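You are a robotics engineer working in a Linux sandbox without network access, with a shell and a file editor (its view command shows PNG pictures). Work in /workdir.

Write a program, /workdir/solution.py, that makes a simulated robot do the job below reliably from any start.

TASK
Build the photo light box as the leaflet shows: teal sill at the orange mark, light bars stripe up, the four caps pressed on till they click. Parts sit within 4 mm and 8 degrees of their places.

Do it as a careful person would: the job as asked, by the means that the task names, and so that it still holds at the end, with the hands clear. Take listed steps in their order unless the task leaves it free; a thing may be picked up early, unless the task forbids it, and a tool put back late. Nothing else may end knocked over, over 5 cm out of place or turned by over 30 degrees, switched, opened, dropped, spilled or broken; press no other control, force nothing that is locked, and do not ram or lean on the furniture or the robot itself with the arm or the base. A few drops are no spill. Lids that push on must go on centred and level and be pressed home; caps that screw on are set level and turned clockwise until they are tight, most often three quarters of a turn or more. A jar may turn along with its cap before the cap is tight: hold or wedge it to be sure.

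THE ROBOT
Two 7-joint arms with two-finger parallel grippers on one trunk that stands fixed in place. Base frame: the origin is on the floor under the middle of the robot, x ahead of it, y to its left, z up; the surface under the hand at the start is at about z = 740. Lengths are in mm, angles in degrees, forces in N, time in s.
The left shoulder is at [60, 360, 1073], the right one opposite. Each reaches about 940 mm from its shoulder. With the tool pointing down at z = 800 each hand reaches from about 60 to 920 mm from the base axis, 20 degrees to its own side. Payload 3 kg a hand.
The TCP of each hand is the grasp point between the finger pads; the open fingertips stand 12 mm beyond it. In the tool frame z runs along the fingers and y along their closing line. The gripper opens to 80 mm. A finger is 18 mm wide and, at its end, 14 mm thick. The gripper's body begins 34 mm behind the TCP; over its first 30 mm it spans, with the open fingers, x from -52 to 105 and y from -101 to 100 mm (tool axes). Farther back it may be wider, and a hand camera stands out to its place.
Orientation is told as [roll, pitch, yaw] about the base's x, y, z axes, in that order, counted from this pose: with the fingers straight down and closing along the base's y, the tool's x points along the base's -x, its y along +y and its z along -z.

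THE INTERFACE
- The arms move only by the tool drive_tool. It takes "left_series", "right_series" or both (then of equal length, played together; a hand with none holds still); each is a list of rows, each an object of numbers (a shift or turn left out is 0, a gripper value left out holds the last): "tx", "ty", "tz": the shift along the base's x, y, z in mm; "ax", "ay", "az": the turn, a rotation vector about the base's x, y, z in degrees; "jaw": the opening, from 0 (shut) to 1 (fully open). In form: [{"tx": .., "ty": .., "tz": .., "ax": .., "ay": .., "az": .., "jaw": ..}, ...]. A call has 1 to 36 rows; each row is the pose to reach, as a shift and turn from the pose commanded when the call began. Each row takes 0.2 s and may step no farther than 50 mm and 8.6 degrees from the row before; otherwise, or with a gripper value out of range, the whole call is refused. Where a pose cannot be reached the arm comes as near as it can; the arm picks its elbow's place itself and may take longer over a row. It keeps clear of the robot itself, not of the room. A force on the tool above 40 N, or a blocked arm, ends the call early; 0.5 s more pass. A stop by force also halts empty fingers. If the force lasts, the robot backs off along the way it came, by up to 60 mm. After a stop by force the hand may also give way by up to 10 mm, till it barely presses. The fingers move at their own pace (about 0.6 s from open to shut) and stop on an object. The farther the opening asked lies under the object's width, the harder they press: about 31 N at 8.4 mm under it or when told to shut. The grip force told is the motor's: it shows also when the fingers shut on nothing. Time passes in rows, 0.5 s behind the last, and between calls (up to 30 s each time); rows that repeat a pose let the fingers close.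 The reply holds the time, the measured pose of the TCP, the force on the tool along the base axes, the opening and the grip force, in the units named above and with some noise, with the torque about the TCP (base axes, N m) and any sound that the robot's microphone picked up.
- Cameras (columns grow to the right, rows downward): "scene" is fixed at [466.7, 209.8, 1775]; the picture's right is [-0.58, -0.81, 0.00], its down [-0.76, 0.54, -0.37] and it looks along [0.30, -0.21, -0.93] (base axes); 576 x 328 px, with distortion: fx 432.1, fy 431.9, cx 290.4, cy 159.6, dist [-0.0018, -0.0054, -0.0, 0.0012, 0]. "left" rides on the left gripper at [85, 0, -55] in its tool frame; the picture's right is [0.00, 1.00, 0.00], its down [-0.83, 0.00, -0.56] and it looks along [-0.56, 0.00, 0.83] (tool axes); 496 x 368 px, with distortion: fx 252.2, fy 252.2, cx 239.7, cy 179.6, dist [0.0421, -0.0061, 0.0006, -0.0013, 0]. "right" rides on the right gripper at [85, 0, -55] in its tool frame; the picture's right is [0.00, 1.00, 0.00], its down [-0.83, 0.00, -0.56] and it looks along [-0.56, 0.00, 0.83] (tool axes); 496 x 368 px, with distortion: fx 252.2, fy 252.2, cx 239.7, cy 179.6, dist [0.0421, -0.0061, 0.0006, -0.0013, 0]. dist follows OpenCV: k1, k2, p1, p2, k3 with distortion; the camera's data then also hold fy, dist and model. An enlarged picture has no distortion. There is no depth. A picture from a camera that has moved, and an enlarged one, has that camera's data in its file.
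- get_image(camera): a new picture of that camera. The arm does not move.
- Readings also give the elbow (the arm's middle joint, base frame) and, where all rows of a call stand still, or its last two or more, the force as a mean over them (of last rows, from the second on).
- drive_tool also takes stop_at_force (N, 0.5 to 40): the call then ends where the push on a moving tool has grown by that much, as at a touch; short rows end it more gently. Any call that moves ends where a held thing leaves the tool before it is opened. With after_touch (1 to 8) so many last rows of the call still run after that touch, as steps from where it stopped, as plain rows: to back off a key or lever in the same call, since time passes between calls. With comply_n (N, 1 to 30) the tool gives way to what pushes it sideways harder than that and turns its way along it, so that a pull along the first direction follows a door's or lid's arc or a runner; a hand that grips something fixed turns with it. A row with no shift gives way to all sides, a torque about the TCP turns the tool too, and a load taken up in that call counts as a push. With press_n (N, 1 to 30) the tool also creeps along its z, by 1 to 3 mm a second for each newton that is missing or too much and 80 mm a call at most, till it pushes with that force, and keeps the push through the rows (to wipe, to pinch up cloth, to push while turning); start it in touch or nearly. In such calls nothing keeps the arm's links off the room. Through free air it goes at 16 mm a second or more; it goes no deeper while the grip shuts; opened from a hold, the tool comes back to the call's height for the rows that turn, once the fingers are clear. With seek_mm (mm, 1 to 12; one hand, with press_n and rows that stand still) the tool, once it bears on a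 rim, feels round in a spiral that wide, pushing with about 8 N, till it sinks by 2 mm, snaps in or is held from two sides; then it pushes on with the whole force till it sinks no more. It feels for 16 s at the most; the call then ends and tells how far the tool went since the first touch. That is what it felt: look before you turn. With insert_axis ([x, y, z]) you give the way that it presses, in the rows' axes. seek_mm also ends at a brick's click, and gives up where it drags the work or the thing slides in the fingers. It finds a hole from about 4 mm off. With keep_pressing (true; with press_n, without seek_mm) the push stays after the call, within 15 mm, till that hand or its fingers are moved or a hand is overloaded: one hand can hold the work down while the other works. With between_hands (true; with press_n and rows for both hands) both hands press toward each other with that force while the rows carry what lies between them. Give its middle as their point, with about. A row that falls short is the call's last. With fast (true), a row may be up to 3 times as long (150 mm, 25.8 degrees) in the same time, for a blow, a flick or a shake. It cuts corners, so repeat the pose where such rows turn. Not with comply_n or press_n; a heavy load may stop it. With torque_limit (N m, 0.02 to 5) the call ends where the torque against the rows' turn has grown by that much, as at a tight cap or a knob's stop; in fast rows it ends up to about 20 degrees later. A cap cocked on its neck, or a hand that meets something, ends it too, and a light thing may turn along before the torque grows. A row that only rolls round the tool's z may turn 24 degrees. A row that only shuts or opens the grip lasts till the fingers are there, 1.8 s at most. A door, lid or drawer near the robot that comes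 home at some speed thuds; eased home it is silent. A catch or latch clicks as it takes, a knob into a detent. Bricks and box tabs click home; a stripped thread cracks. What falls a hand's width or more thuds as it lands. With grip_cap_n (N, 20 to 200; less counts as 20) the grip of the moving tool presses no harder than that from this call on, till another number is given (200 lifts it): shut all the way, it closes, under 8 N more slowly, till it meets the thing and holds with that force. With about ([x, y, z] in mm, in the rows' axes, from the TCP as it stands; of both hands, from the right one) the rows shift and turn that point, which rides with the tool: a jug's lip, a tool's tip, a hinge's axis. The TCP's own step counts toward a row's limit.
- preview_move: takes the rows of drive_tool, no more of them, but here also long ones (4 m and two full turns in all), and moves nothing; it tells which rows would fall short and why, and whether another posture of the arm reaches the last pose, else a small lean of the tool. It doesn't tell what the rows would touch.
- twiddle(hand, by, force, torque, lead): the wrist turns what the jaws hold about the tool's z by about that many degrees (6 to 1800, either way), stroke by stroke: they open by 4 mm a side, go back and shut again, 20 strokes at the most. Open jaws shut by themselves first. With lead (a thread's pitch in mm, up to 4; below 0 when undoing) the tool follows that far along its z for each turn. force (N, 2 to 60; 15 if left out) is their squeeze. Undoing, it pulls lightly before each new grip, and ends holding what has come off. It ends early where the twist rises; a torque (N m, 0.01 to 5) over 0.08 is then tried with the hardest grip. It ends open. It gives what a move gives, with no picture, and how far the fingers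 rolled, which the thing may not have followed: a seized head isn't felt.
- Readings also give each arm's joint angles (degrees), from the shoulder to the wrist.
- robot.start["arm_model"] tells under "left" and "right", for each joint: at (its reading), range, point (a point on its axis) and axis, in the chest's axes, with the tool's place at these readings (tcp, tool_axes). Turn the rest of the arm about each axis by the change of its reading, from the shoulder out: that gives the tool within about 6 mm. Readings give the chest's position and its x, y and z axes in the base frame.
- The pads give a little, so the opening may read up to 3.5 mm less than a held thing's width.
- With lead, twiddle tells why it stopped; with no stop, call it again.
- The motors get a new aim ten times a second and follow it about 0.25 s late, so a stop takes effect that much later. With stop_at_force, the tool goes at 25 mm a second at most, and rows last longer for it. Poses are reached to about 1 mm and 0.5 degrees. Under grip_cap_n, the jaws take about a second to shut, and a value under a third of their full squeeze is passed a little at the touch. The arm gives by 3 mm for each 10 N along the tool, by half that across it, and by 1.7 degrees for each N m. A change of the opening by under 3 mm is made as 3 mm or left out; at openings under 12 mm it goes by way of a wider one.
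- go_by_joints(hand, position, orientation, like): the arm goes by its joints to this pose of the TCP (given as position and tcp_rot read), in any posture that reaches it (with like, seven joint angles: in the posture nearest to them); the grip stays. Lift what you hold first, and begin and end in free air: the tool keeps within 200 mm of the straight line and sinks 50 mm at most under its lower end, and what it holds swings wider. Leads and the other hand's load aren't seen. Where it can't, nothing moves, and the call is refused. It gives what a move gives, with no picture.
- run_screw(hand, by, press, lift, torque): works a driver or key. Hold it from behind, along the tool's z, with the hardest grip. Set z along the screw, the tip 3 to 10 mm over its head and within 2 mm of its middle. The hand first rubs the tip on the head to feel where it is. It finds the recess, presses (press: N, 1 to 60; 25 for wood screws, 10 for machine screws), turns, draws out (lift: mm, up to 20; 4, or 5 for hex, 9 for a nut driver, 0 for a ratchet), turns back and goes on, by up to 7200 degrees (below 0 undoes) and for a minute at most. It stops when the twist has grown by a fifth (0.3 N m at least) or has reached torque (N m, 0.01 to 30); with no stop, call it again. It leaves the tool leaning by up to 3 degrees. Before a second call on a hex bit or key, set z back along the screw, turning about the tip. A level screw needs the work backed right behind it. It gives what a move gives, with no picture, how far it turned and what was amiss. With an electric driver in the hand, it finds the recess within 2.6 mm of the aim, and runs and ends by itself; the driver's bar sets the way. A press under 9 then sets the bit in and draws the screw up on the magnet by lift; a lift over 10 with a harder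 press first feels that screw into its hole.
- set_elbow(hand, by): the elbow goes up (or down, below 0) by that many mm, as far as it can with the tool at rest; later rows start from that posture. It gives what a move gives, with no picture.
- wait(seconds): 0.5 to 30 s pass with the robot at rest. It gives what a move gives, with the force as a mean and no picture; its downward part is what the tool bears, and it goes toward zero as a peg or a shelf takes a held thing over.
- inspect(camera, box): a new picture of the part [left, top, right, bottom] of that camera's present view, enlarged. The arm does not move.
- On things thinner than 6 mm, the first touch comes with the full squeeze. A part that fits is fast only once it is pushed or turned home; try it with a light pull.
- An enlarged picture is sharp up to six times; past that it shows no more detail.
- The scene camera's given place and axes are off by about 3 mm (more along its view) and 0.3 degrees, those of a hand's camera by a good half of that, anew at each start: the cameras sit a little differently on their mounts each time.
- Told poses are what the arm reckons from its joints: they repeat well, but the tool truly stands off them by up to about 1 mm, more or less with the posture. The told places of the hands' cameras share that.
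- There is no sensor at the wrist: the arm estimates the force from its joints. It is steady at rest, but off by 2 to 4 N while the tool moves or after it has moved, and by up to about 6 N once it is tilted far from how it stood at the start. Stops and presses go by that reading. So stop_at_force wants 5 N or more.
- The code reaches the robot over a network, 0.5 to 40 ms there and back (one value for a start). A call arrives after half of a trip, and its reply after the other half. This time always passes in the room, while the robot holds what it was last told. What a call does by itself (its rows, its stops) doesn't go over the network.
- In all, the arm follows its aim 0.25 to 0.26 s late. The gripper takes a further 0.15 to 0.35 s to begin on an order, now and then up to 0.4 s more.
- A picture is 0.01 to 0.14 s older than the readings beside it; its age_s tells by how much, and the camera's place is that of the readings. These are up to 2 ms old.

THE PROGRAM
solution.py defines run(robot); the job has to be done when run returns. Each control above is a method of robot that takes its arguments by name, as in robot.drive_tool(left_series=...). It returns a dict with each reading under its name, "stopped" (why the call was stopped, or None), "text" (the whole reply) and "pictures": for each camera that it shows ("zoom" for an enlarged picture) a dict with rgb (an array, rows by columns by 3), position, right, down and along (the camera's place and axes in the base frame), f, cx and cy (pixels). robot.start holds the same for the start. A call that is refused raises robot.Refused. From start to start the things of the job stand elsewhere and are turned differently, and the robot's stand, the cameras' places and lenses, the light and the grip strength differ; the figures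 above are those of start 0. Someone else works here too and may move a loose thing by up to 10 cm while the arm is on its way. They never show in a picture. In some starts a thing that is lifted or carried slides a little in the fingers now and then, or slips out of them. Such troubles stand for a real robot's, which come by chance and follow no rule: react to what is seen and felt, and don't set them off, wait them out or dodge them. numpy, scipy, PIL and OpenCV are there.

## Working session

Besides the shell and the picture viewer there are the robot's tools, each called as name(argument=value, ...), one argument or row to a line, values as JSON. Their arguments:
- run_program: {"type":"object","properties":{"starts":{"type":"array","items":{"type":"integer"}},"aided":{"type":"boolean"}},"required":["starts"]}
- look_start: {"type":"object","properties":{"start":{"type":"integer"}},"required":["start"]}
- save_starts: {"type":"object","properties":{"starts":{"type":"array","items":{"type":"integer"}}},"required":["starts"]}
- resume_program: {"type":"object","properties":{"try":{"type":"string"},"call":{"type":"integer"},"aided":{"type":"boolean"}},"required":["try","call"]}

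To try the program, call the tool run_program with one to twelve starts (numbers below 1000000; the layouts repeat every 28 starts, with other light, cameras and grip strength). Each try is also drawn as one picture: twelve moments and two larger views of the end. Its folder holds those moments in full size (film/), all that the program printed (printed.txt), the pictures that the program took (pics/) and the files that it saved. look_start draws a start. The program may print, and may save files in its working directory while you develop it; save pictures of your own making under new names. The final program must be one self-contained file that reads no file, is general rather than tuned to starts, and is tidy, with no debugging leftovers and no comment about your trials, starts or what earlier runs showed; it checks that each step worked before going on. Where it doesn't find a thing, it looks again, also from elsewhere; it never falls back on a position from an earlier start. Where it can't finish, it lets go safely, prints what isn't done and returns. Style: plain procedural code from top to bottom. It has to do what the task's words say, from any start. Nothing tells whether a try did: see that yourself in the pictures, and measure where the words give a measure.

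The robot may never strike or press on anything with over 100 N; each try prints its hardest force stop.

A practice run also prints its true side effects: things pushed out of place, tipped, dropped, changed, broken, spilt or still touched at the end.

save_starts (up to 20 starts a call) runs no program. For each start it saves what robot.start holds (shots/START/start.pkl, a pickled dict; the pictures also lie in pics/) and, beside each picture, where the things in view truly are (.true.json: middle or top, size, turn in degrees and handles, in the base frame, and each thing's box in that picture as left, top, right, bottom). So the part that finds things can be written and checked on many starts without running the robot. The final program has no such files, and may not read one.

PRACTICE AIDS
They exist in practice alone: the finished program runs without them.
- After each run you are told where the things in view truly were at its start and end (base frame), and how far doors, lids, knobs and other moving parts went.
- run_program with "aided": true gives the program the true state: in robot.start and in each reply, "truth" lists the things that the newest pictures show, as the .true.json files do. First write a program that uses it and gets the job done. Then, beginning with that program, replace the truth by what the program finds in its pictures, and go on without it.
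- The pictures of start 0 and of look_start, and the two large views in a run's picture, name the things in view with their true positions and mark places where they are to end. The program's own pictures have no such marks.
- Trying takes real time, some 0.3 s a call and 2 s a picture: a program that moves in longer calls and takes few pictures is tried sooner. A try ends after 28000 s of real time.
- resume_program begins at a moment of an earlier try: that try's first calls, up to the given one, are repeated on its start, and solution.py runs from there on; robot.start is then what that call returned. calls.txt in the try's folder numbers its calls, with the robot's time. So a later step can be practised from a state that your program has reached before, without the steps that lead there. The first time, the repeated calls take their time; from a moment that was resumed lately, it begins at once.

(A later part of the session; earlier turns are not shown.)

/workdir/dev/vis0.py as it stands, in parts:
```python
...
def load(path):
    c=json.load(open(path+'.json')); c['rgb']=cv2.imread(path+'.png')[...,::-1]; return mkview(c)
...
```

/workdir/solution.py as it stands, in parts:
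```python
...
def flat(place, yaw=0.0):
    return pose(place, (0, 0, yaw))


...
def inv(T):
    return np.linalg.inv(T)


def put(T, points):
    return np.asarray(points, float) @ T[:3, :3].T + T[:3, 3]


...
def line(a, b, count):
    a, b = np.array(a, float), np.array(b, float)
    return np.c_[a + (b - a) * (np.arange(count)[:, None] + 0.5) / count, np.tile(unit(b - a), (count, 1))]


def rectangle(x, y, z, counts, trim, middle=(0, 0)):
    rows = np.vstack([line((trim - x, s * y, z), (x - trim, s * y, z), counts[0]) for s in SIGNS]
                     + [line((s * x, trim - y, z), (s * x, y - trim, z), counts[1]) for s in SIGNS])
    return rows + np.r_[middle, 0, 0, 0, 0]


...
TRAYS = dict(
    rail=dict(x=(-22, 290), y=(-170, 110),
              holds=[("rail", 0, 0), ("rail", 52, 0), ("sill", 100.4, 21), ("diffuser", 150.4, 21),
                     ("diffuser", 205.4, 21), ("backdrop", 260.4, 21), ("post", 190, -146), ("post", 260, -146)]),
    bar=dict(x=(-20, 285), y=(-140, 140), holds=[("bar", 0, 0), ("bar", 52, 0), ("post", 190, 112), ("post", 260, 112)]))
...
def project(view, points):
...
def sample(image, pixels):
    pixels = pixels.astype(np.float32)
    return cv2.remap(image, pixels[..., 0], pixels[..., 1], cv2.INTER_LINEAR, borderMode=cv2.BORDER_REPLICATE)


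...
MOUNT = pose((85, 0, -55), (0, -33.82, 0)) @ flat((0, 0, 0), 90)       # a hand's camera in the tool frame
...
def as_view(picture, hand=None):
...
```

```bash
cd /workdir && cat src/c_fit.py src/d_arm.py
```

```text
# ---------------------------------------------------------------- fitting edges to pictures

def project(view, points):
    q = (np.asarray(points, float) - view["eye"][:3, 3]) @ view["eye"][:3, :3]
    depth = np.maximum(q[..., 2], 1e-3)
    x, y = np.clip(q[..., 0] / depth, -3, 3), np.clip(q[..., 1] / depth, -3, 3)
    if view["dist"] is not None:
        k1, k2, p1, p2, k3 = view["dist"]
        r = np.minimum(x * x + y * y, 2)
        s = 1 + r * (k1 + r * (k2 + r * k3))
        x, y = x * s + 2 * p1 * x * y + p2 * (r + 2 * x * x), y * s + p1 * (r + 2 * y * y) + 2 * p2 * x * y
    return np.stack([x * view["f"] + view["cx"], y * view["f"] + view["cy"]], -1)


def inside(view, pixels, border):
    size = np.array(view["image"].shape[1::-1])
    return ((pixels > border) & (pixels < size - 1 - border)).all(-1)


def sample(image, pixels):
    pixels = pixels.astype(np.float32)
    return cv2.remap(image, pixels[..., 0], pixels[..., 1], cv2.INTER_LINEAR, borderMode=cv2.BORDER_REPLICATE)


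def slopes(view, blur):
    """The picture's colour gradients along its rows and columns at that scale."""
    blur = round(float(np.clip(blur, 0.7, 5)) * 2 + 0.01) / 2
    if blur not in view:
        image = cv2.GaussianBlur(view["image"], (0, 0), blur)
        view[blur] = [cv2.Sobel(image, cv2.CV_32F, a, 1 - a, ksize=1) * (blur + 0.5) for a in (1, 0)]
    return view[blur]


def edge_strength(view, blur, pixels, across):
    """The step in colour at these pixels, taken across each point's edge."""
    gx, gy = slopes(view, blur)
    return norm(sample(gx, pixels) * across[:, None, None, 0] + sample(gy, pixels) * across[:, None, None, 1])


def edge_points(view, outline, T, cover):
    """The visible points of an outline: their pixels, normals and motion with the pose."""
    eye = view["eye"][:3, 3]
    rows, own = outline(put(inv(T), eye))
    world = put(T, rows[:, :3])
    pixels = project(view, world)
    keep = inside(view, pixels, 4)
    keep[keep] = ~(hidden(eye, world[keep], moved(T, own), -0.2) | hidden(eye, world[keep], cover, 0.8))
    rows, pixels = rows[keep], pixels[keep]
    along = project(view, put(T, rows[:, :3] + 0.01 * rows[:, 3:])) - pixels
    along /= np.maximum(norm(along), 1e-9)[:, None]
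    motion = np.stack([project(view, put(T @ pose(d[:3], d[3:]), rows[:, :3])) - pixels
                       for d in 0.01 * np.eye(6)], -1) * 100
    scale = view["f"] / np.median(norm(world[keep] - eye)) if keep.any() else 1.0
    return dict(view=view, rows=rows, pixels=pixels, along=along, across=along[:, ::-1] * (-1, 1), motion=motion, scale=scale)


def nearest_edges(points, reach):
    """For each point, how far across its edge the picture's edge lies, and how clear that is."""
    reach = max(reach * points["scale"], 2.0)
    steps = np.arange(-np.ceil(reach) - 1, np.ceil(reach) + 1.1, 0.5)
    line = points["pixels"][:, None] + steps[None, :, None] * points["across"][:, None]
    stride = max(0.4 * points["scale"], 1.0) * points["along"][:, None]
    strength = sum(edge_strength(points["view"], 0.12 * points["scale"], line + k * stride, points["across"])
                   for k in (-1, 0, 1)) / 3
    before, middle, after = strength[:, :-2], strength[:, 1:-1], strength[:, 2:]
    merit = np.sqrt(middle) * ((middle >= before) & (middle > after)) / (1 + (steps[1:-1] / reach) ** 2)
    pick = np.arange(len(merit)), merit.argmax(1)
    bend = np.minimum(before[pick] - 2 * middle[pick] + after[pick], -1e-6)
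    offset = steps[1:-1][pick[1]] + 0.25 * np.clip((before[pick] - after[pick]) / bend, -1, 1)
    return offset, np.clip((middle[pick] - 6) / 24, 0, 1) * (merit[pick] > 0)


def refine(views, outline, guess, spread, cover, change, reaches):
    """Improves a change of pose by robust least squares; also gives the share of edges that agree."""
    support = weight = 0.0
    for reach in reaches:
        normal = np.diag(1 / np.maximum(spread, 1e-4) ** 2)
        pull = -normal @ change
        support = weight = count = 0.0
        for view in views:
            points = edge_points(view, outline, guess @ pose(change[:3], change[3:]), cover)
            if not len(points["pixels"]):
                continue
            offset, clear = nearest_edges(points, reach)
            slope = np.einsum("ni,nij->nj", points["across"], points["motion"])
            noise = max(0.5, 0.12 * points["scale"])
            w = clear / (1 + (offset / max(noise, 0.35 * reach * points["scale"])) ** 2) / (2.5 * noise) ** 2
            normal += slope.T @ (slope * w[:, None])
            pull += slope.T @ (offset * w)
            weight += (clear * np.exp(-0.5 * (offset / (1.8 * noise)) ** 2)).sum()
            count += len(offset)
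        change = change + np.linalg.solve(normal, pull)
        support = weight / max(count, 12)
    return change, support, np.sqrt(np.diag(np.linalg.inv(normal)))


def fit(views, outline, guess, spread, cover=(), search=None):
    """The pose near a guess at which an outline matches the pictures best.

    spread: how far the guess may be off (mm and degrees, in its own axes); search: the same for a wider,
    coarse search that comes first. Gives the pose, the share of edges that agree and the doubt left.
    """
    spread = np.array(spread, float)
    starts = [np.zeros(6)]
    if search is not None:
        search = np.array(search, float)
        sets = [p for p in (edge_points(v, outline, guess, cover) for v in views) if len(p["pixels"])]
        random = np.random.default_rng(0)
        tries, size = random.uniform(-1, 1, (3000, 6)) * search, search / 8
        for blur in (0.7, 0.4, 0.25):
            score = np.zeros(len(tries))
            for p in sets:
                some = slice(None, None, len(p["pixels"]) // 120 + 1)
                pixels = p["pixels"][some, None] + np.einsum("nij,kj->nki", p["motion"][some], tries)
                strength = edge_strength(p["view"], blur * p["scale"], pixels, p["across"][some])
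                score += (strength / (strength + 40)).sum(0) * some.step
            starts = []
            for candidate in tries[np.argsort(-score)[:400]]:
                if len(starts) < 5 and all((np.abs(candidate - s) > search / 6).any() for s in starts):
                    starts.append(candidate)
            tries = np.repeat(starts, 200, 0) + random.normal(size=(200 * len(starts), 6)) * size
            size = size / 2.5
        starts = starts[:3]
        spread = np.maximum(spread, search)
    results = [refine(views, outline, guess, spread, cover, s, (1.2, 0.8, 0.6)) for s in starts]
    change = max(results, key=lambda r: r[1])[0]
    change, support, doubt = refine(views, outline, guess, spread, cover, change, (0.5, 0.4, 0.4))
    return guess @ pose(change[:3], change[3:]), support, doubt


# ---------------------------------------------------------------- the arms

HANDS = ("left", "right")
SIDE = dict(left=1, right=-1)
DOWN = pose(turn=(0, 180, 0))           # the tool pointing down, its camera on the -x side
PAD = 3.2                               # the middle of the pads lies so far beyond the TCP
STRETCH_LIMIT = 712.0                   # from shoulder to wrist
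TWIST_LIMIT = 158.0                     # the last joint, from the middle of its range
PALM = [block(23, 103, (-34, -60)), block(32, 103, (-60, -104)), block((-53, -30), 16, (-44, -84)),
        (pose((94, 0, -67), (0, -34, 0)), np.array([13.0, 14, 13]), False),
        (pose((56, 0, -84), (0, -22, 0)), np.array([32.0, 7, 6]), False),
        block(45, 45, (-104, -255)), block(28, 92, (-104, -160))]

S = SimpleNamespace()                   # what is known of the robot and the things in this run


class Trouble(Exception):
    """A step did not work out."""


def act(name, **arguments):
    reply = getattr(S.robot, name)(**arguments)
    if "left_position" in reply:
        S.now = reply
    return reply


def tool(hand):
    T = pose(S.now[hand + "_position"])
    T[:3, :3] = Rotation.from_euler("xyz", S.now[hand + "_tcp_rot"], degrees=True).as_matrix()
    return T @ DOWN


def opening(hand):
    return S.now[hand + "_grip_width"]


def finger_solids(width):
    return [solid for s in SIGNS for solid in (
        block(9.5, (s * (width / 2 - 1), s * (width / 2 + 14.5)), (-6, 12)),
        block(11, (s * (width / 2 + 5), s * (width / 2 + 21)), (-6, -16)),
        block(11, (s * (width / 2 + 8), s * (width / 2 + 27)), (-16, -34)))]


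def posture(hand, tools):
    """For tool poses, with the elbow up: the arm's stretch, the last joint's twist, the wrist and the forearm."""
    z = tools[:, :3, 2]
    hub = tools[:, :3, 3] - 207 * z - S.shoulder[hand]
    forearm = unit(hub)
    for _ in range(3):
        outward = unit(forearm - dot(forearm, z) * z)
        wrist = hub - 88 * outward
        span, way = norm(wrist), unit(wrist)
        dip = np.arccos(np.clip((393 ** 2 + span ** 2 - 327 ** 2) / (786 * span), -1, 1))[:, None] + 0.21
        forearm = np.cos(dip) * way + np.sin(dip) * unit(way[:, 2:] * way - UP)
    x = tools[:, :3, 0]
    twist = np.degrees(np.arctan2(dot(np.cross(outward, x), z), -dot(outward, x)))[:, 0]
    return span, wrap(twist + 45 * SIDE[hand]), wrist + S.shoulder[hand], way


def arm_boxes(hand, tools, solids):
    """The boxes of the solids that ride on the tool, and of the wrist and forearm, at these tool poses."""
    _, _, wrist, way = posture(hand, tools)
    link = np.tile(np.eye(4), (len(tools), 1, 1))
    along = unit(way - 0.2 * UP)
    across = unit(np.cross(UP, along))
    link[:, :3] = np.stack([along, across, np.cross(along, across), wrist - 90 * along], -1)
    poses = np.concatenate([tools[:, None] @ np.array([s[0] for s in solids]), link[:, None]], 1)
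    return poses, np.array([s[1] for s in solids] + [(155, 75, 58)])


def part_solids(leave_out=()):
    return [solid for part in S.parts if not any(part is other for other in leave_out) and part is not S.held
            for solid in moved(part.at, KINDS[part.kind].solids)]


def carried():
    return moved(S.held.in_hand, KINDS[S.held.kind].solids) if S.held else []


def clearance(hand, tools, width, load=(), leave_out=()):
    """How far the arm and its load stay from everything else at each of these tool poses."""
    other = HANDS[hand == "left"]
    poses, halves = arm_boxes(other, tool(other)[None], PALM)
    room = S.furniture + part_solids(leave_out)
    if other == S.busy:
        poses, halves = arm_boxes(other, parking(other)[None], PALM)
    room = room + [(at, half + 15, False) for at, half in zip(poses[0], halves)]
    return gaps(*arm_boxes(hand, np.array(tools), PALM + finger_solids(width) + list(load)), room)


def in_reach(hand, tools, spare=0.0):
    span, twist, _, _ = posture(hand, np.array(tools))
    return (span < STRETCH_LIMIT - spare) & (np.abs(twist) < TWIST_LIMIT - spare)


def drawn_in(hand, T):
    """The pose, shifted toward the shoulder as far as it takes to be well in reach."""
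    inward = pose(4 * unit((S.shoulder[hand] - T[:3, 3]) * (1, 1, 0)))
    while posture(hand, T[None])[0][0] > STRETCH_LIMIT - 8:
        T = inward @ T
    return T


def coordinates(hand, T):
    """Place, tilt and yaw of a tool pose; the yaw is counted the way that the wrist can turn."""
    axis = np.cross(-UP, T[:3, 2])
    tilt = unit(axis) * np.degrees(np.arctan2(norm(axis), -T[2, 2]))
    _, twist, _, way = posture(hand, T[None])
    about = np.degrees(np.arctan2(way[0, 1], way[0, 0])) + twist[0] - 45 * SIDE[hand]
    return np.r_[T[:3, 3], tilt[:2], about + wrap(yaw_of(pose(turn=-tilt) @ T @ DOWN) - about)]


def between(hand, start, end, step, eased=True):
    """Tool poses from start to end, at most step mm apart."""
    a, b = coordinates(hand, start), coordinates(hand, end)
    rows = max(norm(b[:3] - a[:3]) / step, (norm(b[3:5] - a[3:5]) + abs(b[5] - a[5])) / min(8, step), 0.5)
    count = int(np.ceil(rows * 1.3 if eased else rows))
    t = np.arange(1, count + 1) / count
    t = t - 0.045 * np.sin(2 * np.pi * t) if eased else t
    return [pose(c[:3], (c[3], c[4], 0)) @ flat((0, 0, 0), c[5]) @ DOWN for c in a + t[:, None] * (b - a)]


def drive(hand, poses, **options):
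    """Takes the tool through the poses; tells why it stopped early, if it did."""
    start = tool(hand)
    for first in range(0, len(poses), 36):
        rows = [dict(zip(("tx", "ty", "tz", "ax", "ay", "az"),
                         map(float, np.r_[T[:3, 3] - start[:3, 3], turn_of(T @ inv(start))])))
                for T in poses[first:first + 36]]
        reply = act("drive_tool", **{hand + "_series": rows}, **options)
        S.heard += reply["text"]
        if reply["stopped"]:
            return reply["stopped"]
        start = poses[first:first + 36][-1]
    return None


def shift(hand, by, step, **options):
    start = tool(hand)
    return drive(hand, between(hand, start, pose(by) @ start, step, eased=False), **options)


def rest():
    act("wait", seconds=0.5)


def set_opening(hand, width):
    act("drive_tool", **{hand + "_series": [dict(jaw=float(np.clip(width / 80, 0, 1)))] * 2})


def holding(hand):
    return abs(opening(hand) - KINDS[S.held.kind].width + 1) < (2.6 if S.held.kind in SLABS else 5)


def follow(hand, stops, step):
    """Moves through free air by way of these poses."""
    poses = [tool(hand)]
    for stop in stops:
        poses += between(hand, poses[-1], stop, step) + [stop]
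    stopped = drive(hand, poses[1:])
    if stopped:
        raise Trouble(f"the {hand} arm was stopped: {stopped}")
    if norm(tool(hand)[:3, 3] - stops[-1][:3, 3]) > 12 or norm(turn_of(inv(stops[-1]) @ tool(hand))) > 4:
        raise Trouble(f"the {hand} arm fell short")


def route(hand, goal):
    """The poses by way of which the hand gets to the goal with room to spare."""
    start, width, load = tool(hand), opening(hand), carried()
    ends = clearance(hand, [start, goal], width, load)
    options = [[goal]]
    for height in np.arange(max(start[2, 3], goal[2, 3]), 1200, 30):
        over = [drawn_in(hand, raised(T, height - T[2, 3])) for T in (start, goal)]
        options.append([over[0], over[1], goal])
    best, least = None, -np.inf
    for stops in options:
        poses = [start]
        for stop in stops:
            poses += between(hand, poses[-1], stop, 12, eased=False)
        poses = np.array(poses)
        wanted = np.full(len(poses), 22.0)
        for end, gap in zip((start, goal), ends):
            aside = norm(poses[:, :2, 3] - end[:2, 3]) + 2 * norm(poses[:, :3, 0] - end[:3, 0]) * 50
            wanted = np.minimum(wanted, gap - 1.5 + 0.25 * aside)
        spare = (clearance(hand, poses, width, load) - wanted).min()
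        spare = min(spare, STRETCH_LIMIT + 4 - posture(hand, poses[1:])[0].max())
        if spare > least:
            best, least = stops, spare
        if spare >= 0:
            break
    if least < -12:
        raise Trouble(f"the {hand} hand has no free way")
    return best


def parking(hand):
    return flat(S.shoulder[hand] + (340, 110 * SIDE[hand], 20), 15 * SIDE[hand]) @ DOWN


def park():
    if S.busy:
        follow(S.busy, route(S.busy, parking(S.busy)), 42)
        S.busy = None


def travel(hand, goal):
    if S.busy != hand:
        park()
    S.busy = hand
    follow(hand, route(hand, goal), 30 if S.held else 42)


def align(hand, goal, points, tolerance):
    """Creeps up on a tool pose till these points of the tool are level with their places to the tolerance."""
    for attempt in range(10):
        now = tool(hand)
        error = put(goal, points) - put(now, points)
        turn = turn_of(goal @ inv(now))
        if norm(error[:, :2]).max() < tolerance * (1 + attempt / 8) and abs(error[:, 2].mean()) < 1 and norm(turn) < 0.7:
            return
        middle = put(now, points).mean(0)
        turn = turn * (1 if norm(turn) > 0.45 else UP * (len(points) > 1))
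        step = pose(middle + error.mean(0), turn) @ pose(-middle) @ now
        if drive(hand, between(hand, now, step, 10, eased=False) + [step]):
            raise Trouble(f"the {hand} arm was stopped while lining up")
```

```bash
cd /workdir && cat src/e_look.py src/g_run.py dev/hooks.py dev/x1.py
```

```text
# ---------------------------------------------------------------- looking

MOUNT = pose((85, 0, -55), (0, -33.82, 0)) @ flat((0, 0, 0), 90)       # a hand's camera in the tool frame
FINGER_EDGES = np.vstack([rows for s in SIGNS for rows in (
    line((9, s * 10.1, -4.5), (9, s * 10.1, 7.5), 12), line((9, s * 3, 9.5), (9, s * 9.5, 9.5), 6),
    line((-9, s * 3, -5.6), (-9, s * 9, -5.6), 6), line((9, s * 3, -5.6), (9, s * 9, -5.6), 6))])
ON_TABLE = np.array([1.0, 1, 0, 0, 0, 1])


def as_view(picture, hand=None):
    eye = pose(picture["position"])
    eye[:3, :3] = Rotation.from_matrix(np.c_[picture["right"], picture["down"], picture["along"]]).as_matrix()
    view = dict(image=picture["rgb"].astype(np.float32), eye=eye, f=picture["f"], cx=picture["cx"],
                cy=picture["cy"], dist=picture.get("dist"))
    if hand:
        view["tool"] = eye @ inv(MOUNT)
        view["tool"][:3, 3] = S.now[hand + "_position"]
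        view["eye"] = view["tool"] @ S.mount[hand]
    return view


def foreseen(hand, T):
    """The view that the hand's camera has at that tool pose."""
    return dict(S.lens[hand], eye=T @ S.mount[hand])


def picture(hand, points=None, margin=0.0):
    """A new picture, enlarged as far as these points and a margin about them allow."""
    view = foreseen(hand, tool(hand))
    size = np.array(view["image"].shape[1::-1])
    low, high = np.zeros(2), size * 1.0
    if points is not None:
        pixels = project(view, points)
        border = margin * view["f"] / norm(points - view["eye"][:3, 3])[:, None]
        low, high = np.clip((pixels - border).min(0), 0, size), np.clip((pixels + border).max(0), 0, size)
    half = size / 2 * np.clip(((high - low) / size).max(), 1 / 6, 1)
    if half[0] > 0.45 * size[0]:
        return as_view(act("get_image", camera=hand)["pictures"][hand], hand)
    middle = np.clip((low + high) / 2, half, size - half)
    box = [int(v) for v in np.r_[middle - half, middle + half].round()]
    return as_view(act("inspect", camera=hand, box=box)["pictures"]["zoom"], hand)


def cover(hand, T, leave_out=(), with_load=True):
    """All that may hide something from the hand's camera at that tool pose."""
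    load = carried() if with_load else []
    return S.holders + part_solids(leave_out) + moved(T, finger_solids(opening(hand)) + load)


def corners(solids):
    signs = np.array([(i, j, k) for i in SIGNS for j in SIGNS for k in SIGNS])
    return np.vstack([put(at, signs * half) for at, half, _ in solids])


def viewpoint(hand, near, points, leave_out=(), least_gap=10):
    """A tool pose near the given one and turned alike, from which most of the points are to be seen."""
    shifts = np.array([(x, y, z) for x in (0, -30, 30, -60, 60, -100, 100) for y in (0, -30, 30, -60, 60, -100, 100)
                       for z in (0, 25, 50, 90)], float)
    shifts = shifts[np.argsort(norm(shifts), kind="stable")]
    poses = np.array([pose(s) @ near for s in shifts])
    usable = in_reach(hand, poses, 2) & (clearance(hand, poses, opening(hand), carried()) > least_gap)
    best, most = None, -np.inf
    for T, length in zip(poses[usable], norm(shifts[usable])):
        if 1 - length / 400 < most:
            break
        view = foreseen(hand, T)
        seen = inside(view, project(view, points), 18)
        seen[seen] = ~hidden(view["eye"][:3, 3], points[seen], cover(hand, T, leave_out), 1.5)
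        if seen.mean() - length / 400 > most:
            best, most = T, seen.mean() - length / 400
    if best is None:
        raise Trouble(f"the {hand} hand has no place to look from")
    return best


def overlook(point, turn=0.0, hand=None):
    """A picture of the table about a point, from well above it."""
    hand = hand or min(HANDS, key=lambda h: norm(point - S.shoulder[h]))
    away = (point - S.shoulder[hand]) * (1, 1, 0)
    facing = flat(point * (1, 1, 0), np.degrees(np.arctan2(away[1], away[0])) - turn * SIDE[hand])
    travel(hand, drawn_in(hand, facing @ pose((-110, 0, TABLE + 340)) @ DOWN))
    if opening(hand) < 75:
        set_opening(hand, 80)
    rest()
    return hand, picture(hand)


# ---------------------------------------------------------------- finding the things

def colour_mask(view, name):
    image = cv2.GaussianBlur(view["image"], (0, 0), 0.7)
    bright = image[image.min(2) >= np.percentile(image.min(2), 97)].mean(0)
    hue, strength, light = cv2.split(cv2.cvtColor(image * (bright.mean() / bright).astype(np.float32) / 255,
                                                  cv2.COLOR_RGB2HSV))
    light = light / (bright.mean() / 255)
    return dict(base=(hue > 12) & (hue < 36) & (strength > 0.64) & (light > 0.45),
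                rail=(hue > 188) & (hue < 232) & (strength > 0.36) & (light > 0.6 - 0.45 * (strength - 0.36)),
                bar=(hue > 43) & (hue < 70) & (strength > 0.42) & (light > 0.45),
                sill=(hue > 160) & (hue < 192) & (strength > 0.45),
                cap=((hue < 9) | (hue > 340)) & (strength > 0.45) & (light > 0.2),
                plinth=(hue > 212) & (hue < 250) & (strength > 0.4) & (light < 0.65),
                roof=(strength < 0.14) & (light > 0.66))[name].astype(np.uint8)


def on_plane(view, pixels, z):
    lens = np.array([[view["f"], 0, view["cx"]], [0, view["f"], view["cy"]], [0, 0, 1]])
    dist = None if view["dist"] is None else np.array(view["dist"], float)
    rays = cv2.undistortPoints(np.array(pixels, float).reshape(-1, 1, 2), lens, dist)[:, 0]
    rays = np.c_[rays, np.ones(len(rays))] @ view["eye"][:3, :3].T
    return view["eye"][:3, 3] + rays * ((z - view["eye"][2, 3]) / np.minimum(rays[:, 2:], -1e-3))


# The patch of colour that gives a part away: its height on the part and the ranges of its length and width.
PATCHES = dict(base=(DECK, (85, 120), (3, 45)), rail=(8, (150, 195), (14, 42)), bar=(10, (66, 95), (2, 14)),
               sill=(20, (115, 170), (1, 50)), cap=(9, (12, 36), (9, 27)), plinth=(22, (36, 68), (32, 60)),
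               roof=(8, (150, 190), (108, 145)))


def patches(view, name):
    """Rough poses for the parts of a kind, from the patches of their colour."""
    height, lengths, widths = PATCHES[name]
    found = []
    for contour in cv2.findContours(colour_mask(view, name), cv2.RETR_LIST, cv2.CHAIN_APPROX_NONE)[0]:
        if len(contour) >= 10:
            points = on_plane(view, contour, KINDS[name].rest + height)[:, :2]
            middle, (length, width), yaw = cv2.minAreaRect(points.astype(np.float32))
            if width > length:
                length, width, yaw = width, length, yaw + 90
            if lengths[0] < length < lengths[1] and widths[0] < width < widths[1]:
                at = flat((*middle, KINDS[name].rest), yaw)
                if name == "base":
                    found += [at @ flat((0, s * (87 + width / 2), 0), s * 90) for s in SIGNS]
                else:
                    found.append(at)
    return found


def sightings(hand, view, name):
    """The poses at which the picture shows parts of a kind, the clearest first."""
    found = []
    for guess in patches(view, name):
        close = picture(hand, corners(moved(guess, KINDS[name].solids)), 15)
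        search = np.array([8, 8, 0, 0, 0, 4 * (KINDS[name].turns < 24)])
        at, support, _ = fit([close], KINDS[name].outline, guess, search + (0, 0, 2, 0, 0, 0),
                             moved(view["tool"], finger_solids(opening(hand))), search)
        if support > 0.4 and all(norm(at[:2, 3] - other[:2, 3]) > 12 for _, other in found):
            found.append((support, at))
    return [at for _, at in sorted(found, key=lambda f: -f[0])]


def tray_outline(name):
    (x0, x1), (y0, y1) = TRAYS[name]["x"], TRAYS[name]["y"]
    return fixed([rectangle((x1 - x0) / 2 - 5, (y1 - y0) / 2 - 5, 0, (40, 40), 6, ((x0 + x1) / 2, (y0 + y1) / 2))])


def find_tray(hand, view, name):
    """A tray's pose, from the parts in its first rests and from its rim."""
    best, most = None, 0.3
    for at in sightings(hand, view, name):
        at = flat((*at[:2, 3], FELT), yaw_of(at) + 90)
        at = at if at[:2, 0] @ at[:2, 3] > 0 else at @ flat((0, 0, 0), 180)
        for _, x, y in TRAYS[name]["holds"][:2]:
            tray, support, _ = fit([view], tray_outline(name), at @ pose((-x, -y, 0)), 2 * ON_TABLE,
                                   moved(view["tool"], finger_solids(80)), 3 * ON_TABLE)
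            if support > most:
                best, most = tray, support
    return best


def add_part(name, at):
    part = SimpleNamespace(kind=name, at=at, in_hand=None, place=None)
    S.parts.append(part)
    return part


def add_tray(name, tray):
    """Enters a tray, its holders and the parts to be expected in them."""
    S.trays[name] = tray
    S.furniture += moved(tray, [block(TRAYS[name]["x"], TRAYS[name]["y"], (-8, 0.5))])
    for held, x, y in TRAYS[name]["holds"]:
        at = tray @ flat((x, y, 0), 90)
        S.holders += moved(at, holder_solids(held))
        S.furniture += moved(at, holder_solids(held))
        add_part(held, raised(at, KINDS[held].rest - FELT))


def loose(name):
    return [part for part in S.parts if part.kind == name and part.place is None]


def tray_middle(name):
    return put(S.trays[name], (np.mean(TRAYS[name]["x"]), np.mean(TRAYS[name]["y"]), 0))


def note_loose_parts(hand, view):
    for name, count in (("plinth", 1), ("cap", 4), ("roof", 1)):
        if sum(part.kind == name for part in S.parts) < count:
            for at in sightings(hand, view, name):
                known = [part for part in S.parts if part.kind == name]
                if len(known) < count and all(norm(part.at[:2, 3] - at[:2, 3]) > 14 for part in known):
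                    add_part(name, at)


def survey():
    """Finds the base, the trays and the parts that lie loose."""
    for bearing in (20, -20, 50, -50, 0, 35, -35, 70, -70):
        hand, view = overlook(put(flat((0, 0, TABLE), bearing), (760, 0, 0)))
        for name in TRAYS:
            tray = None if name in S.trays else find_tray(hand, view, name)
            if tray is not None:
                add_tray(name, tray)
        for at in sightings(hand, view, "base")[:1] if S.base is None else ():
            S.base = add_part("base", at)
        if S.base and len(S.trays) == 2:
            break
    else:
        raise Trouble("the base and the two trays were not all found")
    forward = unit(sum(tray[:3, 0] for tray in S.trays.values()))
    S.bench = flat((0, 0, TABLE), np.degrees(np.arctan2(forward[1], forward[0])))
    rims = put(inv(S.bench), corners([solid for name, tray in S.trays.items() for solid in moved(
        tray, [block(TRAYS[name]["x"], TRAYS[name]["y"], 0)])]))
    S.front = rims[:, 0].min()
    leaflet = S.bench @ pose((rims[:, 0].max() + 10, 0, 0), (0, 28, 0))
    S.furniture += moved(leaflet, [block((0, 100), 900, (0, 340))])
    for turn in (0, 90, 45):
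        for name, wanted in (("rail", {"plinth": 1}), ("bar", {"cap": 4, "roof": 1})):
            if turn == 0 or any(len(loose(n)) < count for n, count in wanted.items()):
                note_loose_parts(*overlook(tray_middle(name), turn))


def calibrate(hand):
    """Finds how the hand's camera sits, from its own fingers and from the base seen from three sides."""
    looks = []
    away = S.base.at[:3, 3] - S.shoulder[hand]
    for turn in (160, 80, 0):
        facing = flat(S.base.at[:3, 3], np.degrees(np.arctan2(away[1], away[0])) - turn * SIDE[hand])
        travel(hand, drawn_in(hand, facing @ pose((-35, 0, 255)) @ DOWN))
        set_opening(hand, 80)
        view = picture(hand, corners(moved(S.base.at, [block(95, 95, (DECK, DECK))])), 6)
        at, support, _ = fit([view], KINDS["base"].outline, S.base.at, (8, 8, 6, 0.5, 0.5, 3),
                             cover(hand, view["tool"], [S.base]), (10, 10, 5, 0, 0, 2))
        if support < 0.5 or any(norm(at[:2, 3] - T[:2, 3]) > 16 for _, _, T, _ in looks):
            raise Trouble("the base is not where it was")
        looks.append((view, KINDS["base"].outline, at, cover(hand, view["tool"], [S.base])))
    rows = FINGER_EDGES + np.sign(FINGER_EDGES) * (0, opening(hand) / 2, 0, 0, 0, 0)
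    views = [picture(hand, put(tool(hand), rows[s * rows[:, 1] > 0, :3]), 8) for s in SIGNS]
    at, support, _ = fit(views, fixed([rows]), views[0]["tool"], (4, 4, 4, 0.4, 0.4, 0.4), (), (5, 5, 5, 0, 0, 0))
    looks += [(view, fixed([rows]), at, ()) for view in views if support > 0.4]
    matches = []
    for index, (view, outline, at, hiding) in enumerate(looks):
        points = edge_points(view, outline, at, hiding)
        offset, clear = nearest_edges(points, 0.4)
        matches.append((view, points["rows"], points["pixels"] + offset[:, None] * points["across"], points["across"],
                        np.sqrt(clear) / max(points["scale"] / 4, 1), index < 3))

    def misfit(x):
        base = flat((*looks[2][2][:2, 3], TABLE), yaw_of(looks[2][2])) @ pose(x[6:9], x[9:12])
        errors = [x / np.r_[3, 3, 3, 0.3, 0.3, 0.3, 9, 9, 1.5, 0.2, 0.2, 3, np.full(9, 0.2)]]
        for index, (view, rows, pixels, across, weight, on_base) in enumerate(matches):
            at = pose(x[12 + 3 * index:15 + 3 * index]) @ base if on_base else view["tool"]
            seen = project(dict(view, eye=view["tool"] @ MOUNT @ pose(x[:3], x[3:6])), put(at, rows[:, :3]))
            error = dot(seen - pixels, across)[:, 0] * weight
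            errors.append(error / np.sqrt(1 + np.abs(error)))
        return np.concatenate(errors), base

    x = least_squares(lambda x: misfit(x)[0], np.zeros(21)).x
    S.mount[hand] = MOUNT @ pose(x[:3], x[3:6])
    base = misfit(x)[1]
    S.base.at = flat(base[:3, 3], yaw_of(base))
    return x, support


def begin(robot):
    S.robot, S.now, S.heard = robot, robot.start, ""
    S.shoulder = {h: np.add(robot.start["chest position"], robot.start["arm_model"][h]["point"][0]) for h in HANDS}
    S.mount = {hand: MOUNT for hand in HANDS}
    S.lens = {hand: as_view(robot.start["pictures"][hand]) for hand in HANDS}
    S.parts, S.trays, S.holders = [], {}, []
    S.furniture = [block(2000, 2000, (TABLE - 100, TABLE))]
    S.base = S.held = S.busy = None
    for hand in HANDS:
        S.busy = hand
        park()



# ======== dev hooks
import pickle, time, sys, os, traceback
np.set_printoptions(precision=2, suppress=True, linewidth=200)
DEV=SimpleNamespace(n=0, calls=0, fits=[], save=True)
_fit=fit
def fit(views, outline, guess, spread, cover=(), search=None):
    T,s,d=_fit(views,outline,guess,spread,cover,search)
    DEV.n+=1; c=inv(guess)@T
    who=sys._getframe(1).f_code.co_name
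    print(f'  fit{DEV.n} {who} sup {s:.2f} at {T[:3,3]} d {c[:3,3]} {turn_of(c)} doubt {d}')
    if DEV.save:
        ims=[]
        for v in views:
            im=np.clip(v['image'],0,255).astype(np.uint8).copy()
            p=edge_points(v,outline,T,cover)
            if len(p['pixels']):
                o,cl=nearest_edges(p,0.4); ok=cl*np.exp(-0.5*(o/(1.8*max(0.5,0.12*p['scale'])))**2)>0.4
                for u,k in zip(p['pixels'],ok): cv2.circle(im,(int(round(u[0]*16)),int(round(u[1]*16))),14,(0,255,0) if k else (255,0,255),-1,cv2.LINE_AA,4)
            ims.append(im)
        cv2.imwrite(f'fit{DEV.n:03d}.jpg',np.hstack(ims)[...,::-1])
        pickle.dump(dict(views=[dict({k:x for k,x in v.items() if isinstance(k,str)},image=v['image'].astype(np.uint8)) for v in views],guess=guess,spread=spread,cover=cover,search=search,who=who,kind=[k for k in KINDS if KINDS[k].outline is outline]),open(f'fit{DEV.n:03d}.pkl','wb')) if DEV.save==2 else None
    return T,s,d
_act=act
def act(name, **a):
    r=_act(name,**a); DEV.calls+=1
    if r.get('stopped'): print('  STOP',DEV.calls,r['stopped'])
    for l in r['text'].split('\n'):
        if any(w in l for w in('sound','click','thud','short','heard')): print('  TEXT',DEV.calls,l)
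    return r
def checkpoint(tag):
    d={k:v for k,v in vars(S).items() if k not in('robot','now')}
    d['lens']={h:dict(v,image=np.zeros(v['image'].shape,np.uint8)) for h,v in d['lens'].items()}
    pickle.dump(d,open(f'state_{DEV.calls}.pkl','wb')); print('== checkpoint',tag,'call',DEV.calls,'t',S.now['time'])
def restore(robot,path):
    vars(S).update(pickle.load(open(path,'rb'))); S.robot=robot; S.now=robot.start
    DEV.calls=int(path.split('_')[-1][:-4])
    if 'left_position' not in S.now: rest()
def run(robot):
    DEV.save=2
    begin(robot); survey()
    for p in S.parts: print(p.kind,p.at[:3,3],round(yaw_of(p.at),1))
    for h in HANDS:
        if norm(S.base.at[:3,3]-S.shoulder[h])<950: print('CAL',h,*calibrate(h),S.base.at[:3,3])
    checkpoint('cal')
```

View /workdir/start0/pics/000_scene.png

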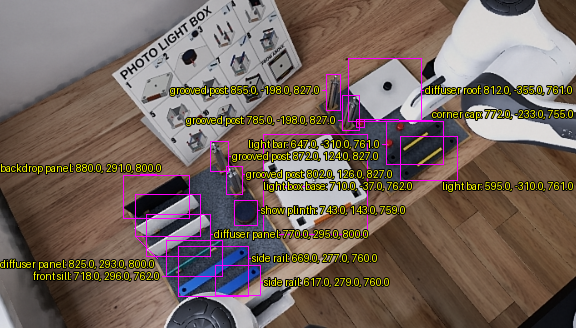

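```bash
cd /workdir && ls runs/006_start7 runs/006_start7/pics | head -120; cat runs/006_start7/printed.txt | head -80; ls shots/7 shots/7/pics; cat shots/7/pics/000_scene.true.json | head -c 3000
```

```text
runs/006_start7:
calls.txt
film
film.png
fit001.jpg
fit001.pkl
fit002.jpg
fit002.pkl
fit003.jpg
fit003.pkl
fit004.jpg
fit004.pkl
fit005.jpg
fit005.pkl
fit006.jpg
fit006.pkl
fit007.jpg
fit007.pkl
fit008.jpg
fit008.pkl
fit009.jpg
fit009.pkl
fit010.jpg
fit010.pkl
fit011.jpg
fit011.pkl
fit012.jpg
fit012.pkl
fit013.jpg
fit013.pkl
fit014.jpg
fit014.pkl
fit015.jpg
fit015.pkl
fit016.jpg
fit016.pkl
fit017.jpg
fit017.pkl
fit018.jpg
fit018.pkl
fit019.jpg
fit019.pkl
fit020.jpg
fit020.pkl
fit021.jpg
fit021.pkl
fit022.jpg
fit022.pkl
fit023.jpg
fit023.pkl
fit024.jpg
fit024.pkl
fit025.jpg
fit025.pkl
fit026.jpg
fit026.pkl
fit027.jpg
fit027.pkl
fit028.jpg
fit028.pkl
fit029.jpg
fit029.pkl
fit030.jpg
fit030.pkl
pics
printed.txt
solution.py
state_55.pkl

runs/006_start7/pics:
000_left.json
000_left.png
000_right.json
000_right.png
000_scene.json
000_scene.png
006_left.json
006_left.png
007_zoom.json
007_zoom.png
008_zoom.json
008_zoom.png
009_zoom.json
009_zoom.png
010_zoom.json
010_zoom.png
015_right.json
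015_right.png
016_zoom.json
016_zoom.png
017_zoom.json
017_zoom.png
022_left.json
022_left.png
023_zoom.json
023_zoom.png
024_zoom.json
024_zoom.png
029_right.json
029_right.png
030_zoom.json
030_zoom.png
031_zoom.json
031_zoom.png
032_zoom.json
032_zoom.png
033_zoom.json
033_zoom.png
034_zoom.json
034_zoom.png
035_zoom.json
035_zoom.png
041_zoom.json
041_zoom.png
045_zoom.json
045_zoom.png
048_zoom.json
048_zoom.png
049_zoom.json
049_zoom.png
  fit1 sightings sup 0.95 at [639.82 237.1  754.2 ] d [-0.14 -1.35 -1.8 ] [0.   0.   0.31] doubt [0.11 0.15 0.43 0.   0.   0.06]
  fit2 sightings sup 0.90 at [588.11 242.28 753.94] d [ 0.03 -0.87 -2.06] [0.   0.   0.08] doubt [0.11 0.1  0.43 0.   0.   0.07]
  fit3 find_tray sup 0.46 at [640.74 235.51 748.  ] d [ 1.07 -1.5   0.  ] [-0.    0.   -0.25] doubt [0.46 0.64 0.   0.   0.   0.23]
  fit4 find_tray sup 0.58 at [589.94 236.17 748.  ] d [ 2.46 -5.86  0.  ] [-0.   -0.   -0.35] doubt [0.3  0.46 0.   0.   0.   0.18]
  fit5 find_tray sup 0.59 at [589.95 236.18 748.  ] d [ 2.44 -5.89  0.  ] [-0.   -0.   -0.34] doubt [0.3  0.46 0.   0.   0.   0.18]
  fit6 find_tray sup 0.50 at [533.96 242.67 748.  ] d [-1.92 -4.99  0.  ] [-0.  -0.  -0.6] doubt [0.56 0.64 0.   0.   0.   0.23]
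  fit7 sightings sup 0.85 at [767.2  -90.02 739.23] d [  2.76 -13.2   -0.77] [ 0.   -0.   -0.33] doubt [0.2  0.29 0.29 0.   0.   0.07]
  fit8 sightings sup 0.37 at [576.37 -77.09 740.88] d [-0.17  4.28  0.88] [ 0.   0.  -0.4] doubt [0.52 0.94 1.15 0.   0.   0.19]
  fit9 sightings sup 0.79 at [ 645.32 -369.23  755.38] d [ 0.56 -0.53 -0.62] [ 0.   -0.    0.02] doubt [0.14 0.16 0.46 0.   0.   0.06]
  fit10 sightings sup 0.77 at [ 593.3  -368.27  755.36] d [ 0.7  -0.33 -0.64] [ 0.   -0.   -0.19] doubt [0.12 0.1  0.41 0.   0.   0.06]
  fit11 find_tray sup 0.49 at [ 645.8  -372.54  748.  ] d [ 0.54 -3.29 -0.  ] [-0.    0.    0.88] doubt [0.48 0.55 0.   0.   0.   0.25]
  fit12 find_tray sup 0.64 at [ 594.22 -367.37  748.  ] d [0.87 0.93 0.  ] [ 0.   -0.    0.11] doubt [0.25 0.41 0.   0.   0.   0.14]
  fit13 find_tray sup 0.64 at [ 594.22 -367.38  748.  ] d [0.9  0.91 0.  ] [ 0.   -0.    0.17] doubt [0.25 0.41 0.   0.   0.   0.14]
  fit14 find_tray sup 0.52 at [ 542.97 -371.25  748.  ] d [ 1.74 -3.95  0.  ] [-0.   -0.    0.49] doubt [0.45 0.64 0.   0.   0.   0.24]
  fit15 sightings sup 0.93 at [581.67  96.76 745.79] d [ 0.15 -1.32 -2.21] [-0. -0.  0.] doubt [0.15 0.1  0.43 0.   0.   0.  ]
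  fit16 sightings sup 0.24 at [817.02 241.33 747.8 ] d [-7.7  -6.39 -0.2 ] [ 0.   -0.    0.13] doubt [0.22 0.74 0.82 0.   0.   0.16]
  fit17 sightings sup 0.44 at [1086.    114.82  748.49] d [3.56 0.33 0.49] [ 0. -0.  0.] doubt [3.23 0.32 1.65 0.   0.   0.  ]
  fit18 sightings sup 0.72 at [ 725.36 -277.67  747.57] d [ 2.47  0.94 -0.43] [-0. -0.  0.] doubt [0.78 0.06 1.4  0.   0.   0.  ]
  fit19 sightings sup 0.69 at [ 721.68 -409.59  747.93] d [ 2.01  1.14 -0.07] [-0. -0. -0.] doubt [0.68 0.21 1.39 0.   0.   0.  ]
  fit20 sightings sup 0.67 at [ 701.13 -335.24  747.73] d [ 1.84  1.1  -0.27] [-0. -0.  0.] doubt [0.62 0.12 1.38 0.   0.   0.  ]
  fit21 sightings sup 0.68 at [ 689.29 -483.84  747.9 ] d [-1.92 -0.71 -0.1 ] [ 0.  0. -0.] doubt [0.61 0.31 1.34 0.   0.   0.  ]
  fit22 sightings sup 0.87 at [ 809.85 -417.19  746.55] d [-0.03 -2.92 -1.45] [ 0.   -0.   -0.02] doubt [0.08 0.23 0.31 0.   0.   0.09]
rail [589.95 236.18 756.  ] 84.0
rail [641.66 230.71 756.  ] 84.0
sill [692.  246.5 748. ] 84.0
diffuser [741.72 241.25 748.  ] 84.0
diffuser [796.42 235.46 748.  ] 84.0
backdrop [851.11 229.68 748.  ] 84.0
post [763.54  71.01 748.  ] 84.0
post [833.15  63.65 748.  ] 84.0
base [767.2  -90.02 739.23] -1.5
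bar [ 594.22 -367.37  756.  ] 89.1
bar [ 646.21 -368.22  756.  ] 89.1
post [ 786.02 -258.49  748.  ] 89.1
post [ 856.01 -259.63  748.  ] 89.1
plinth [581.67  96.76 745.79] 76.6
cap [ 725.36 -277.67  747.57] 25.5
cap [ 721.68 -409.59  747.93] 4.0
cap [ 689.29 -483.84  747.9 ] 170.4
cap [ 701.13 -335.24  747.73] 1.1
roof [ 809.85 -417.19  746.55] 88.9
  fit23 calibrate sup 0.95 at [760.66 -89.66 737.74] d [-6.54  0.19 -1.48] [0.16 0.33 0.03] doubt [0.18 0.09 0.35 0.3  0.28 0.11]
  fit24 calibrate sup 0.97 at [762.5  -93.4  738.34] d [-4.61 -3.5  -0.89] [-0.06  0.15  0.03] doubt [0.08 0.13 0.21 0.12 0.17 0.06]
  fit25 calibrate sup 0.98 at [766.14 -92.37 738.43] d [-1.   -2.37 -0.79] [-0.04 -0.07  0.04] doubt [0.14 0.11 0.26 0.16 0.13 0.06]
  fit26 calibrate sup 0.83 at [720.87 -59.93 991.7 ] d [-3.42  0.14  2.62] [0.02 0.09 0.01] doubt [0.09 0.13 0.09 0.19 0.31 0.29]
CAL left [-0.28 -1.43 -3.97 -0.05  0.08  0.01 -2.42  1.82  0.91 -0.04 -0.06  0.05  0.08 -0.01 -0.17  0.12  0.03  0.1  -0.2  -0.02  0.09] 0.828680307945397 [763.76 -90.49 740.91]
  fit27 calibrate sup 0.95 at [764.17 -90.4  738.86] d [ 0.41  0.1  -2.05] [ 0.18 -0.09 -0.27] doubt [0.1  0.07 0.18 0.17 0.12 0.05]
  fit28 calibrate sup 0.97 at [763.66 -90.63 739.14] d [-0.09 -0.14 -1.77] [-0.12 -0.05 -0.26] doubt [0.08 0.11 0.2  0.12 0.17 0.05]
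  fit29 calibrate sup 0.97 at [763.41 -89.99 739.31] d [-0.36  0.49 -1.6 ] [ 0.03  0.17 -0.26] doubt [0.12 0.09 0.23 0.17 0.13 0.05]
  fit30 calibrate sup 0.81 at [ 732.49 -101.51  994.42] d [-1.71  0.61  1.6 ] [-0.02  0.11  0.02] doubt [0.09 0.13 0.09 0.19 0.33 0.29]
CAL right [-0.94 -1.21 -1.84 -0.43  0.14 -0.08  0.45 -0.19  1.    0.19  0.05  0.14  0.17  0.11 -0.13  0.02 -0.14 -0.01 -0.19  0.03  0.16] 0.8073393284518142 [763.86 -90.19 741.  ]
== checkpoint cal call 55 t 74.1
shots/7:
pics
start.pkl

shots/7/pics:
000_left.json
000_left.png
000_left.true.json
000_right.json
000_right.png
000_right.true.json
000_scene.json
000_scene.png
000_scene.true.json
{"time_s": 0.0, "things": [{"name": "light box base", "centre": [764.0, -91.0, 762.0], "size": [190.0, 190.0, 44.0], "yaw": -92.0, "tilt": 0, "foot_top_z": [740.0, 784.0], "box": [290, 111, 378, 169]}, {"name": "show plinth", "centre": [578.0, 97.0, 759.0], "size": [54.0, 54.0, 22.0], "yaw": 112.0, "tilt": 0, "foot_top_z": [748.0, 770.0], "box": [237, 144, 255, 163]}, {"name": "grooved post", "centre": [829.0, 71.0, 827.0], "size": [18.0, 18.0, 159.0], "yaw": -96.0, "tilt": 0, "foot_top_z": [748.0, 907.0], "box": [306, 82, 316, 107]}, {"name": "grooved post", "centre": [856.0, -262.0, 827.0], "size": [18.0, 18.0, 159.0], "yaw": -91.0, "tilt": 0, "foot_top_z": [748.0, 907.0], "box": [392, 156, 414, 174]}, {"name": "grooved post", "centre": [759.0, 78.0, 827.0], "size": [18.0, 18.0, 159.0], "yaw": -96.0, "tilt": 0, "foot_top_z": [748.0, 907.0], "box": [288, 97, 297, 121]}, {"name": "grooved post", "centre": [786.0, -261.0, 827.0], "size": [18.0, 18.0, 159.0], "yaw": -91.0, "tilt": 0, "foot_top_z": [748.0, 907.0], "box": [377, 175, 397, 191]}, {"name": "backdrop panel", "centre": [848.0, 237.0, 800.0], "size": [139.0, 3.0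, 105.0], "yaw": -96.0, "tilt": 3, "foot_top_z": [748.0, 853.0], "box": [259, 35, 291, 82]}, {"name": "diffuser panel", "centre": [793.0, 242.0, 800.0], "size": [139.0, 3.0, 105.0], "yaw": -96.0, "tilt": 3, "foot_top_z": [748.0, 853.0], "box": [245, 46, 278, 93]}, {"name": "diffuser panel", "centre": [739.0, 248.0, 800.0], "size": [139.0, 3.0, 105.0], "yaw": -96.0, "tilt": 3, "foot_top_z": [748.0, 853.0], "box": [230, 57, 264, 103]}, {"name": "front sill", "centre": [687.0, 253.0, 762.0], "size": [139.0, 3.0, 28.0], "yaw": -96.0, "tilt": 0, "foot_top_z": [748.0, 776.0], "box": [221, 79, 251, 114]}, {"name": "side rail", "centre": [637.0, 237.0, 760.0], "size": [174.0, 22.0, 8.0], "yaw": -96.0, "tilt": 0, "foot_top_z": [756.0, 764.0], "box": [224, 107, 248, 133]}, {"name": "light bar", "centre": [646.0, -370.0, 761.0], "size": [174.0, 22.0, 10.0], "yaw": -91.0, "tilt": 0, "foot_top_z": [756.0, 766.0], "box": [365, 235, 404, 273]}, {"name": "side rail", "centre": [585.0, 242.0, 760.0], "size": [174.0, 22.0, 8.0], "yaw": -96.0, "tilt": 0, "foot_top_z": [756.0, 764.0], "box": [196, 99, 235, 144]}, {"name": "light bar", "centre": [594.0, -369.0, 761.0], "size": [174.0, 22.0, 10.0], "yaw": -91.0, "tilt": 0, "foot_top_z": [756.0, 766.0], "box": [354, 248, 392, 288]}, {"name": "diffuser roof", "centre": [810.0, -418.0, 761.0], "size": [168.0, 124.0, 26.0], "yaw": -91.0, "tilt": 0, "foot_top_z": [748.0, 774.0], "box": [392, 183, 464, 255]}, {"name": "corner cap", "centre": [725.0, -279.0, 755.0], "size": [18.0, 18.0, 14.0], "yaw": 95.0, "tilt": 0, "foot_top_z": [748.0, 762.0]}]}
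```

```bash
cd /workdir && cat > dev/rim.py <<'E'
import sys,json,pickle
exec(open('/workdir/solution.py').read().split('# ======== dev hooks')[0])
from PIL import Image
# rectify survey pictures into tray frame
st=pickle.load(open('runs/006_start7/state_55.pkl','rb'))
out=[]
for name,f,hand,tray in(('rail','022_left','left',flat((585,242,748),-6)),('bar','029_right','right',flat((594,-369,748),-1))):
    j=json.load(open(f'runs/006_start7/pics/{f}.json')); print(j.keys())
    j['rgb']=np.array(Image.open(f'runs/006_start7/pics/{f}.png').convert('RGB'))
    if 'f' not in j: j['f']=j['fx']
    v=as_view(j); v['eye']=v['eye']@inv(MOUNT)@st['mount'][hand]
    xs,ys=np.meshgrid(np.arange(-60,340,0.5),np.arange(220,-220,-0.5))
    P=put(tray,np.stack([xs,ys,0*xs+0.8],-1))
    im=sample(v['image'],project(v,P)).astype(np.uint8).copy()
    for x in range(-50,340,50):
        cv2.line(im,((x+60)*2,0),((x+60)*2,10),(255,255,0)); cv2.putText(im,str(x),((x+60)*2-10,24),0,0.4,(255,255,0))
    for y in range(-200,220,50):
        cv2.line(im,(0,(220-y)*2),(10,(220-y)*2),(255,255,0)); cv2.putText(im,str(y),(12,(220-y)*2+4),0,0.4,(255,255,0))
    (x0,x1),(y0,y1)=TRAYS[name]['x'],TRAYS[name]['y']
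    cv2.rectangle(im,((x0+60)*2,(220-y0)*2),((x1+60)*2,(220-y1)*2),(255,0,255))
    out.append(im)
Image.fromarray(np.hstack(out)).save('m.png')
E
python3 dev/rim.py
```

```text
dict_keys(['position', 'right', 'down', 'along', 'f', 'cx', 'cy', 'fy', 'dist', 'model', 'age_s'])
dict_keys(['position', 'right', 'down', 'along', 'f', 'cx', 'cy', 'fy', 'dist', 'model', 'age_s'])
```

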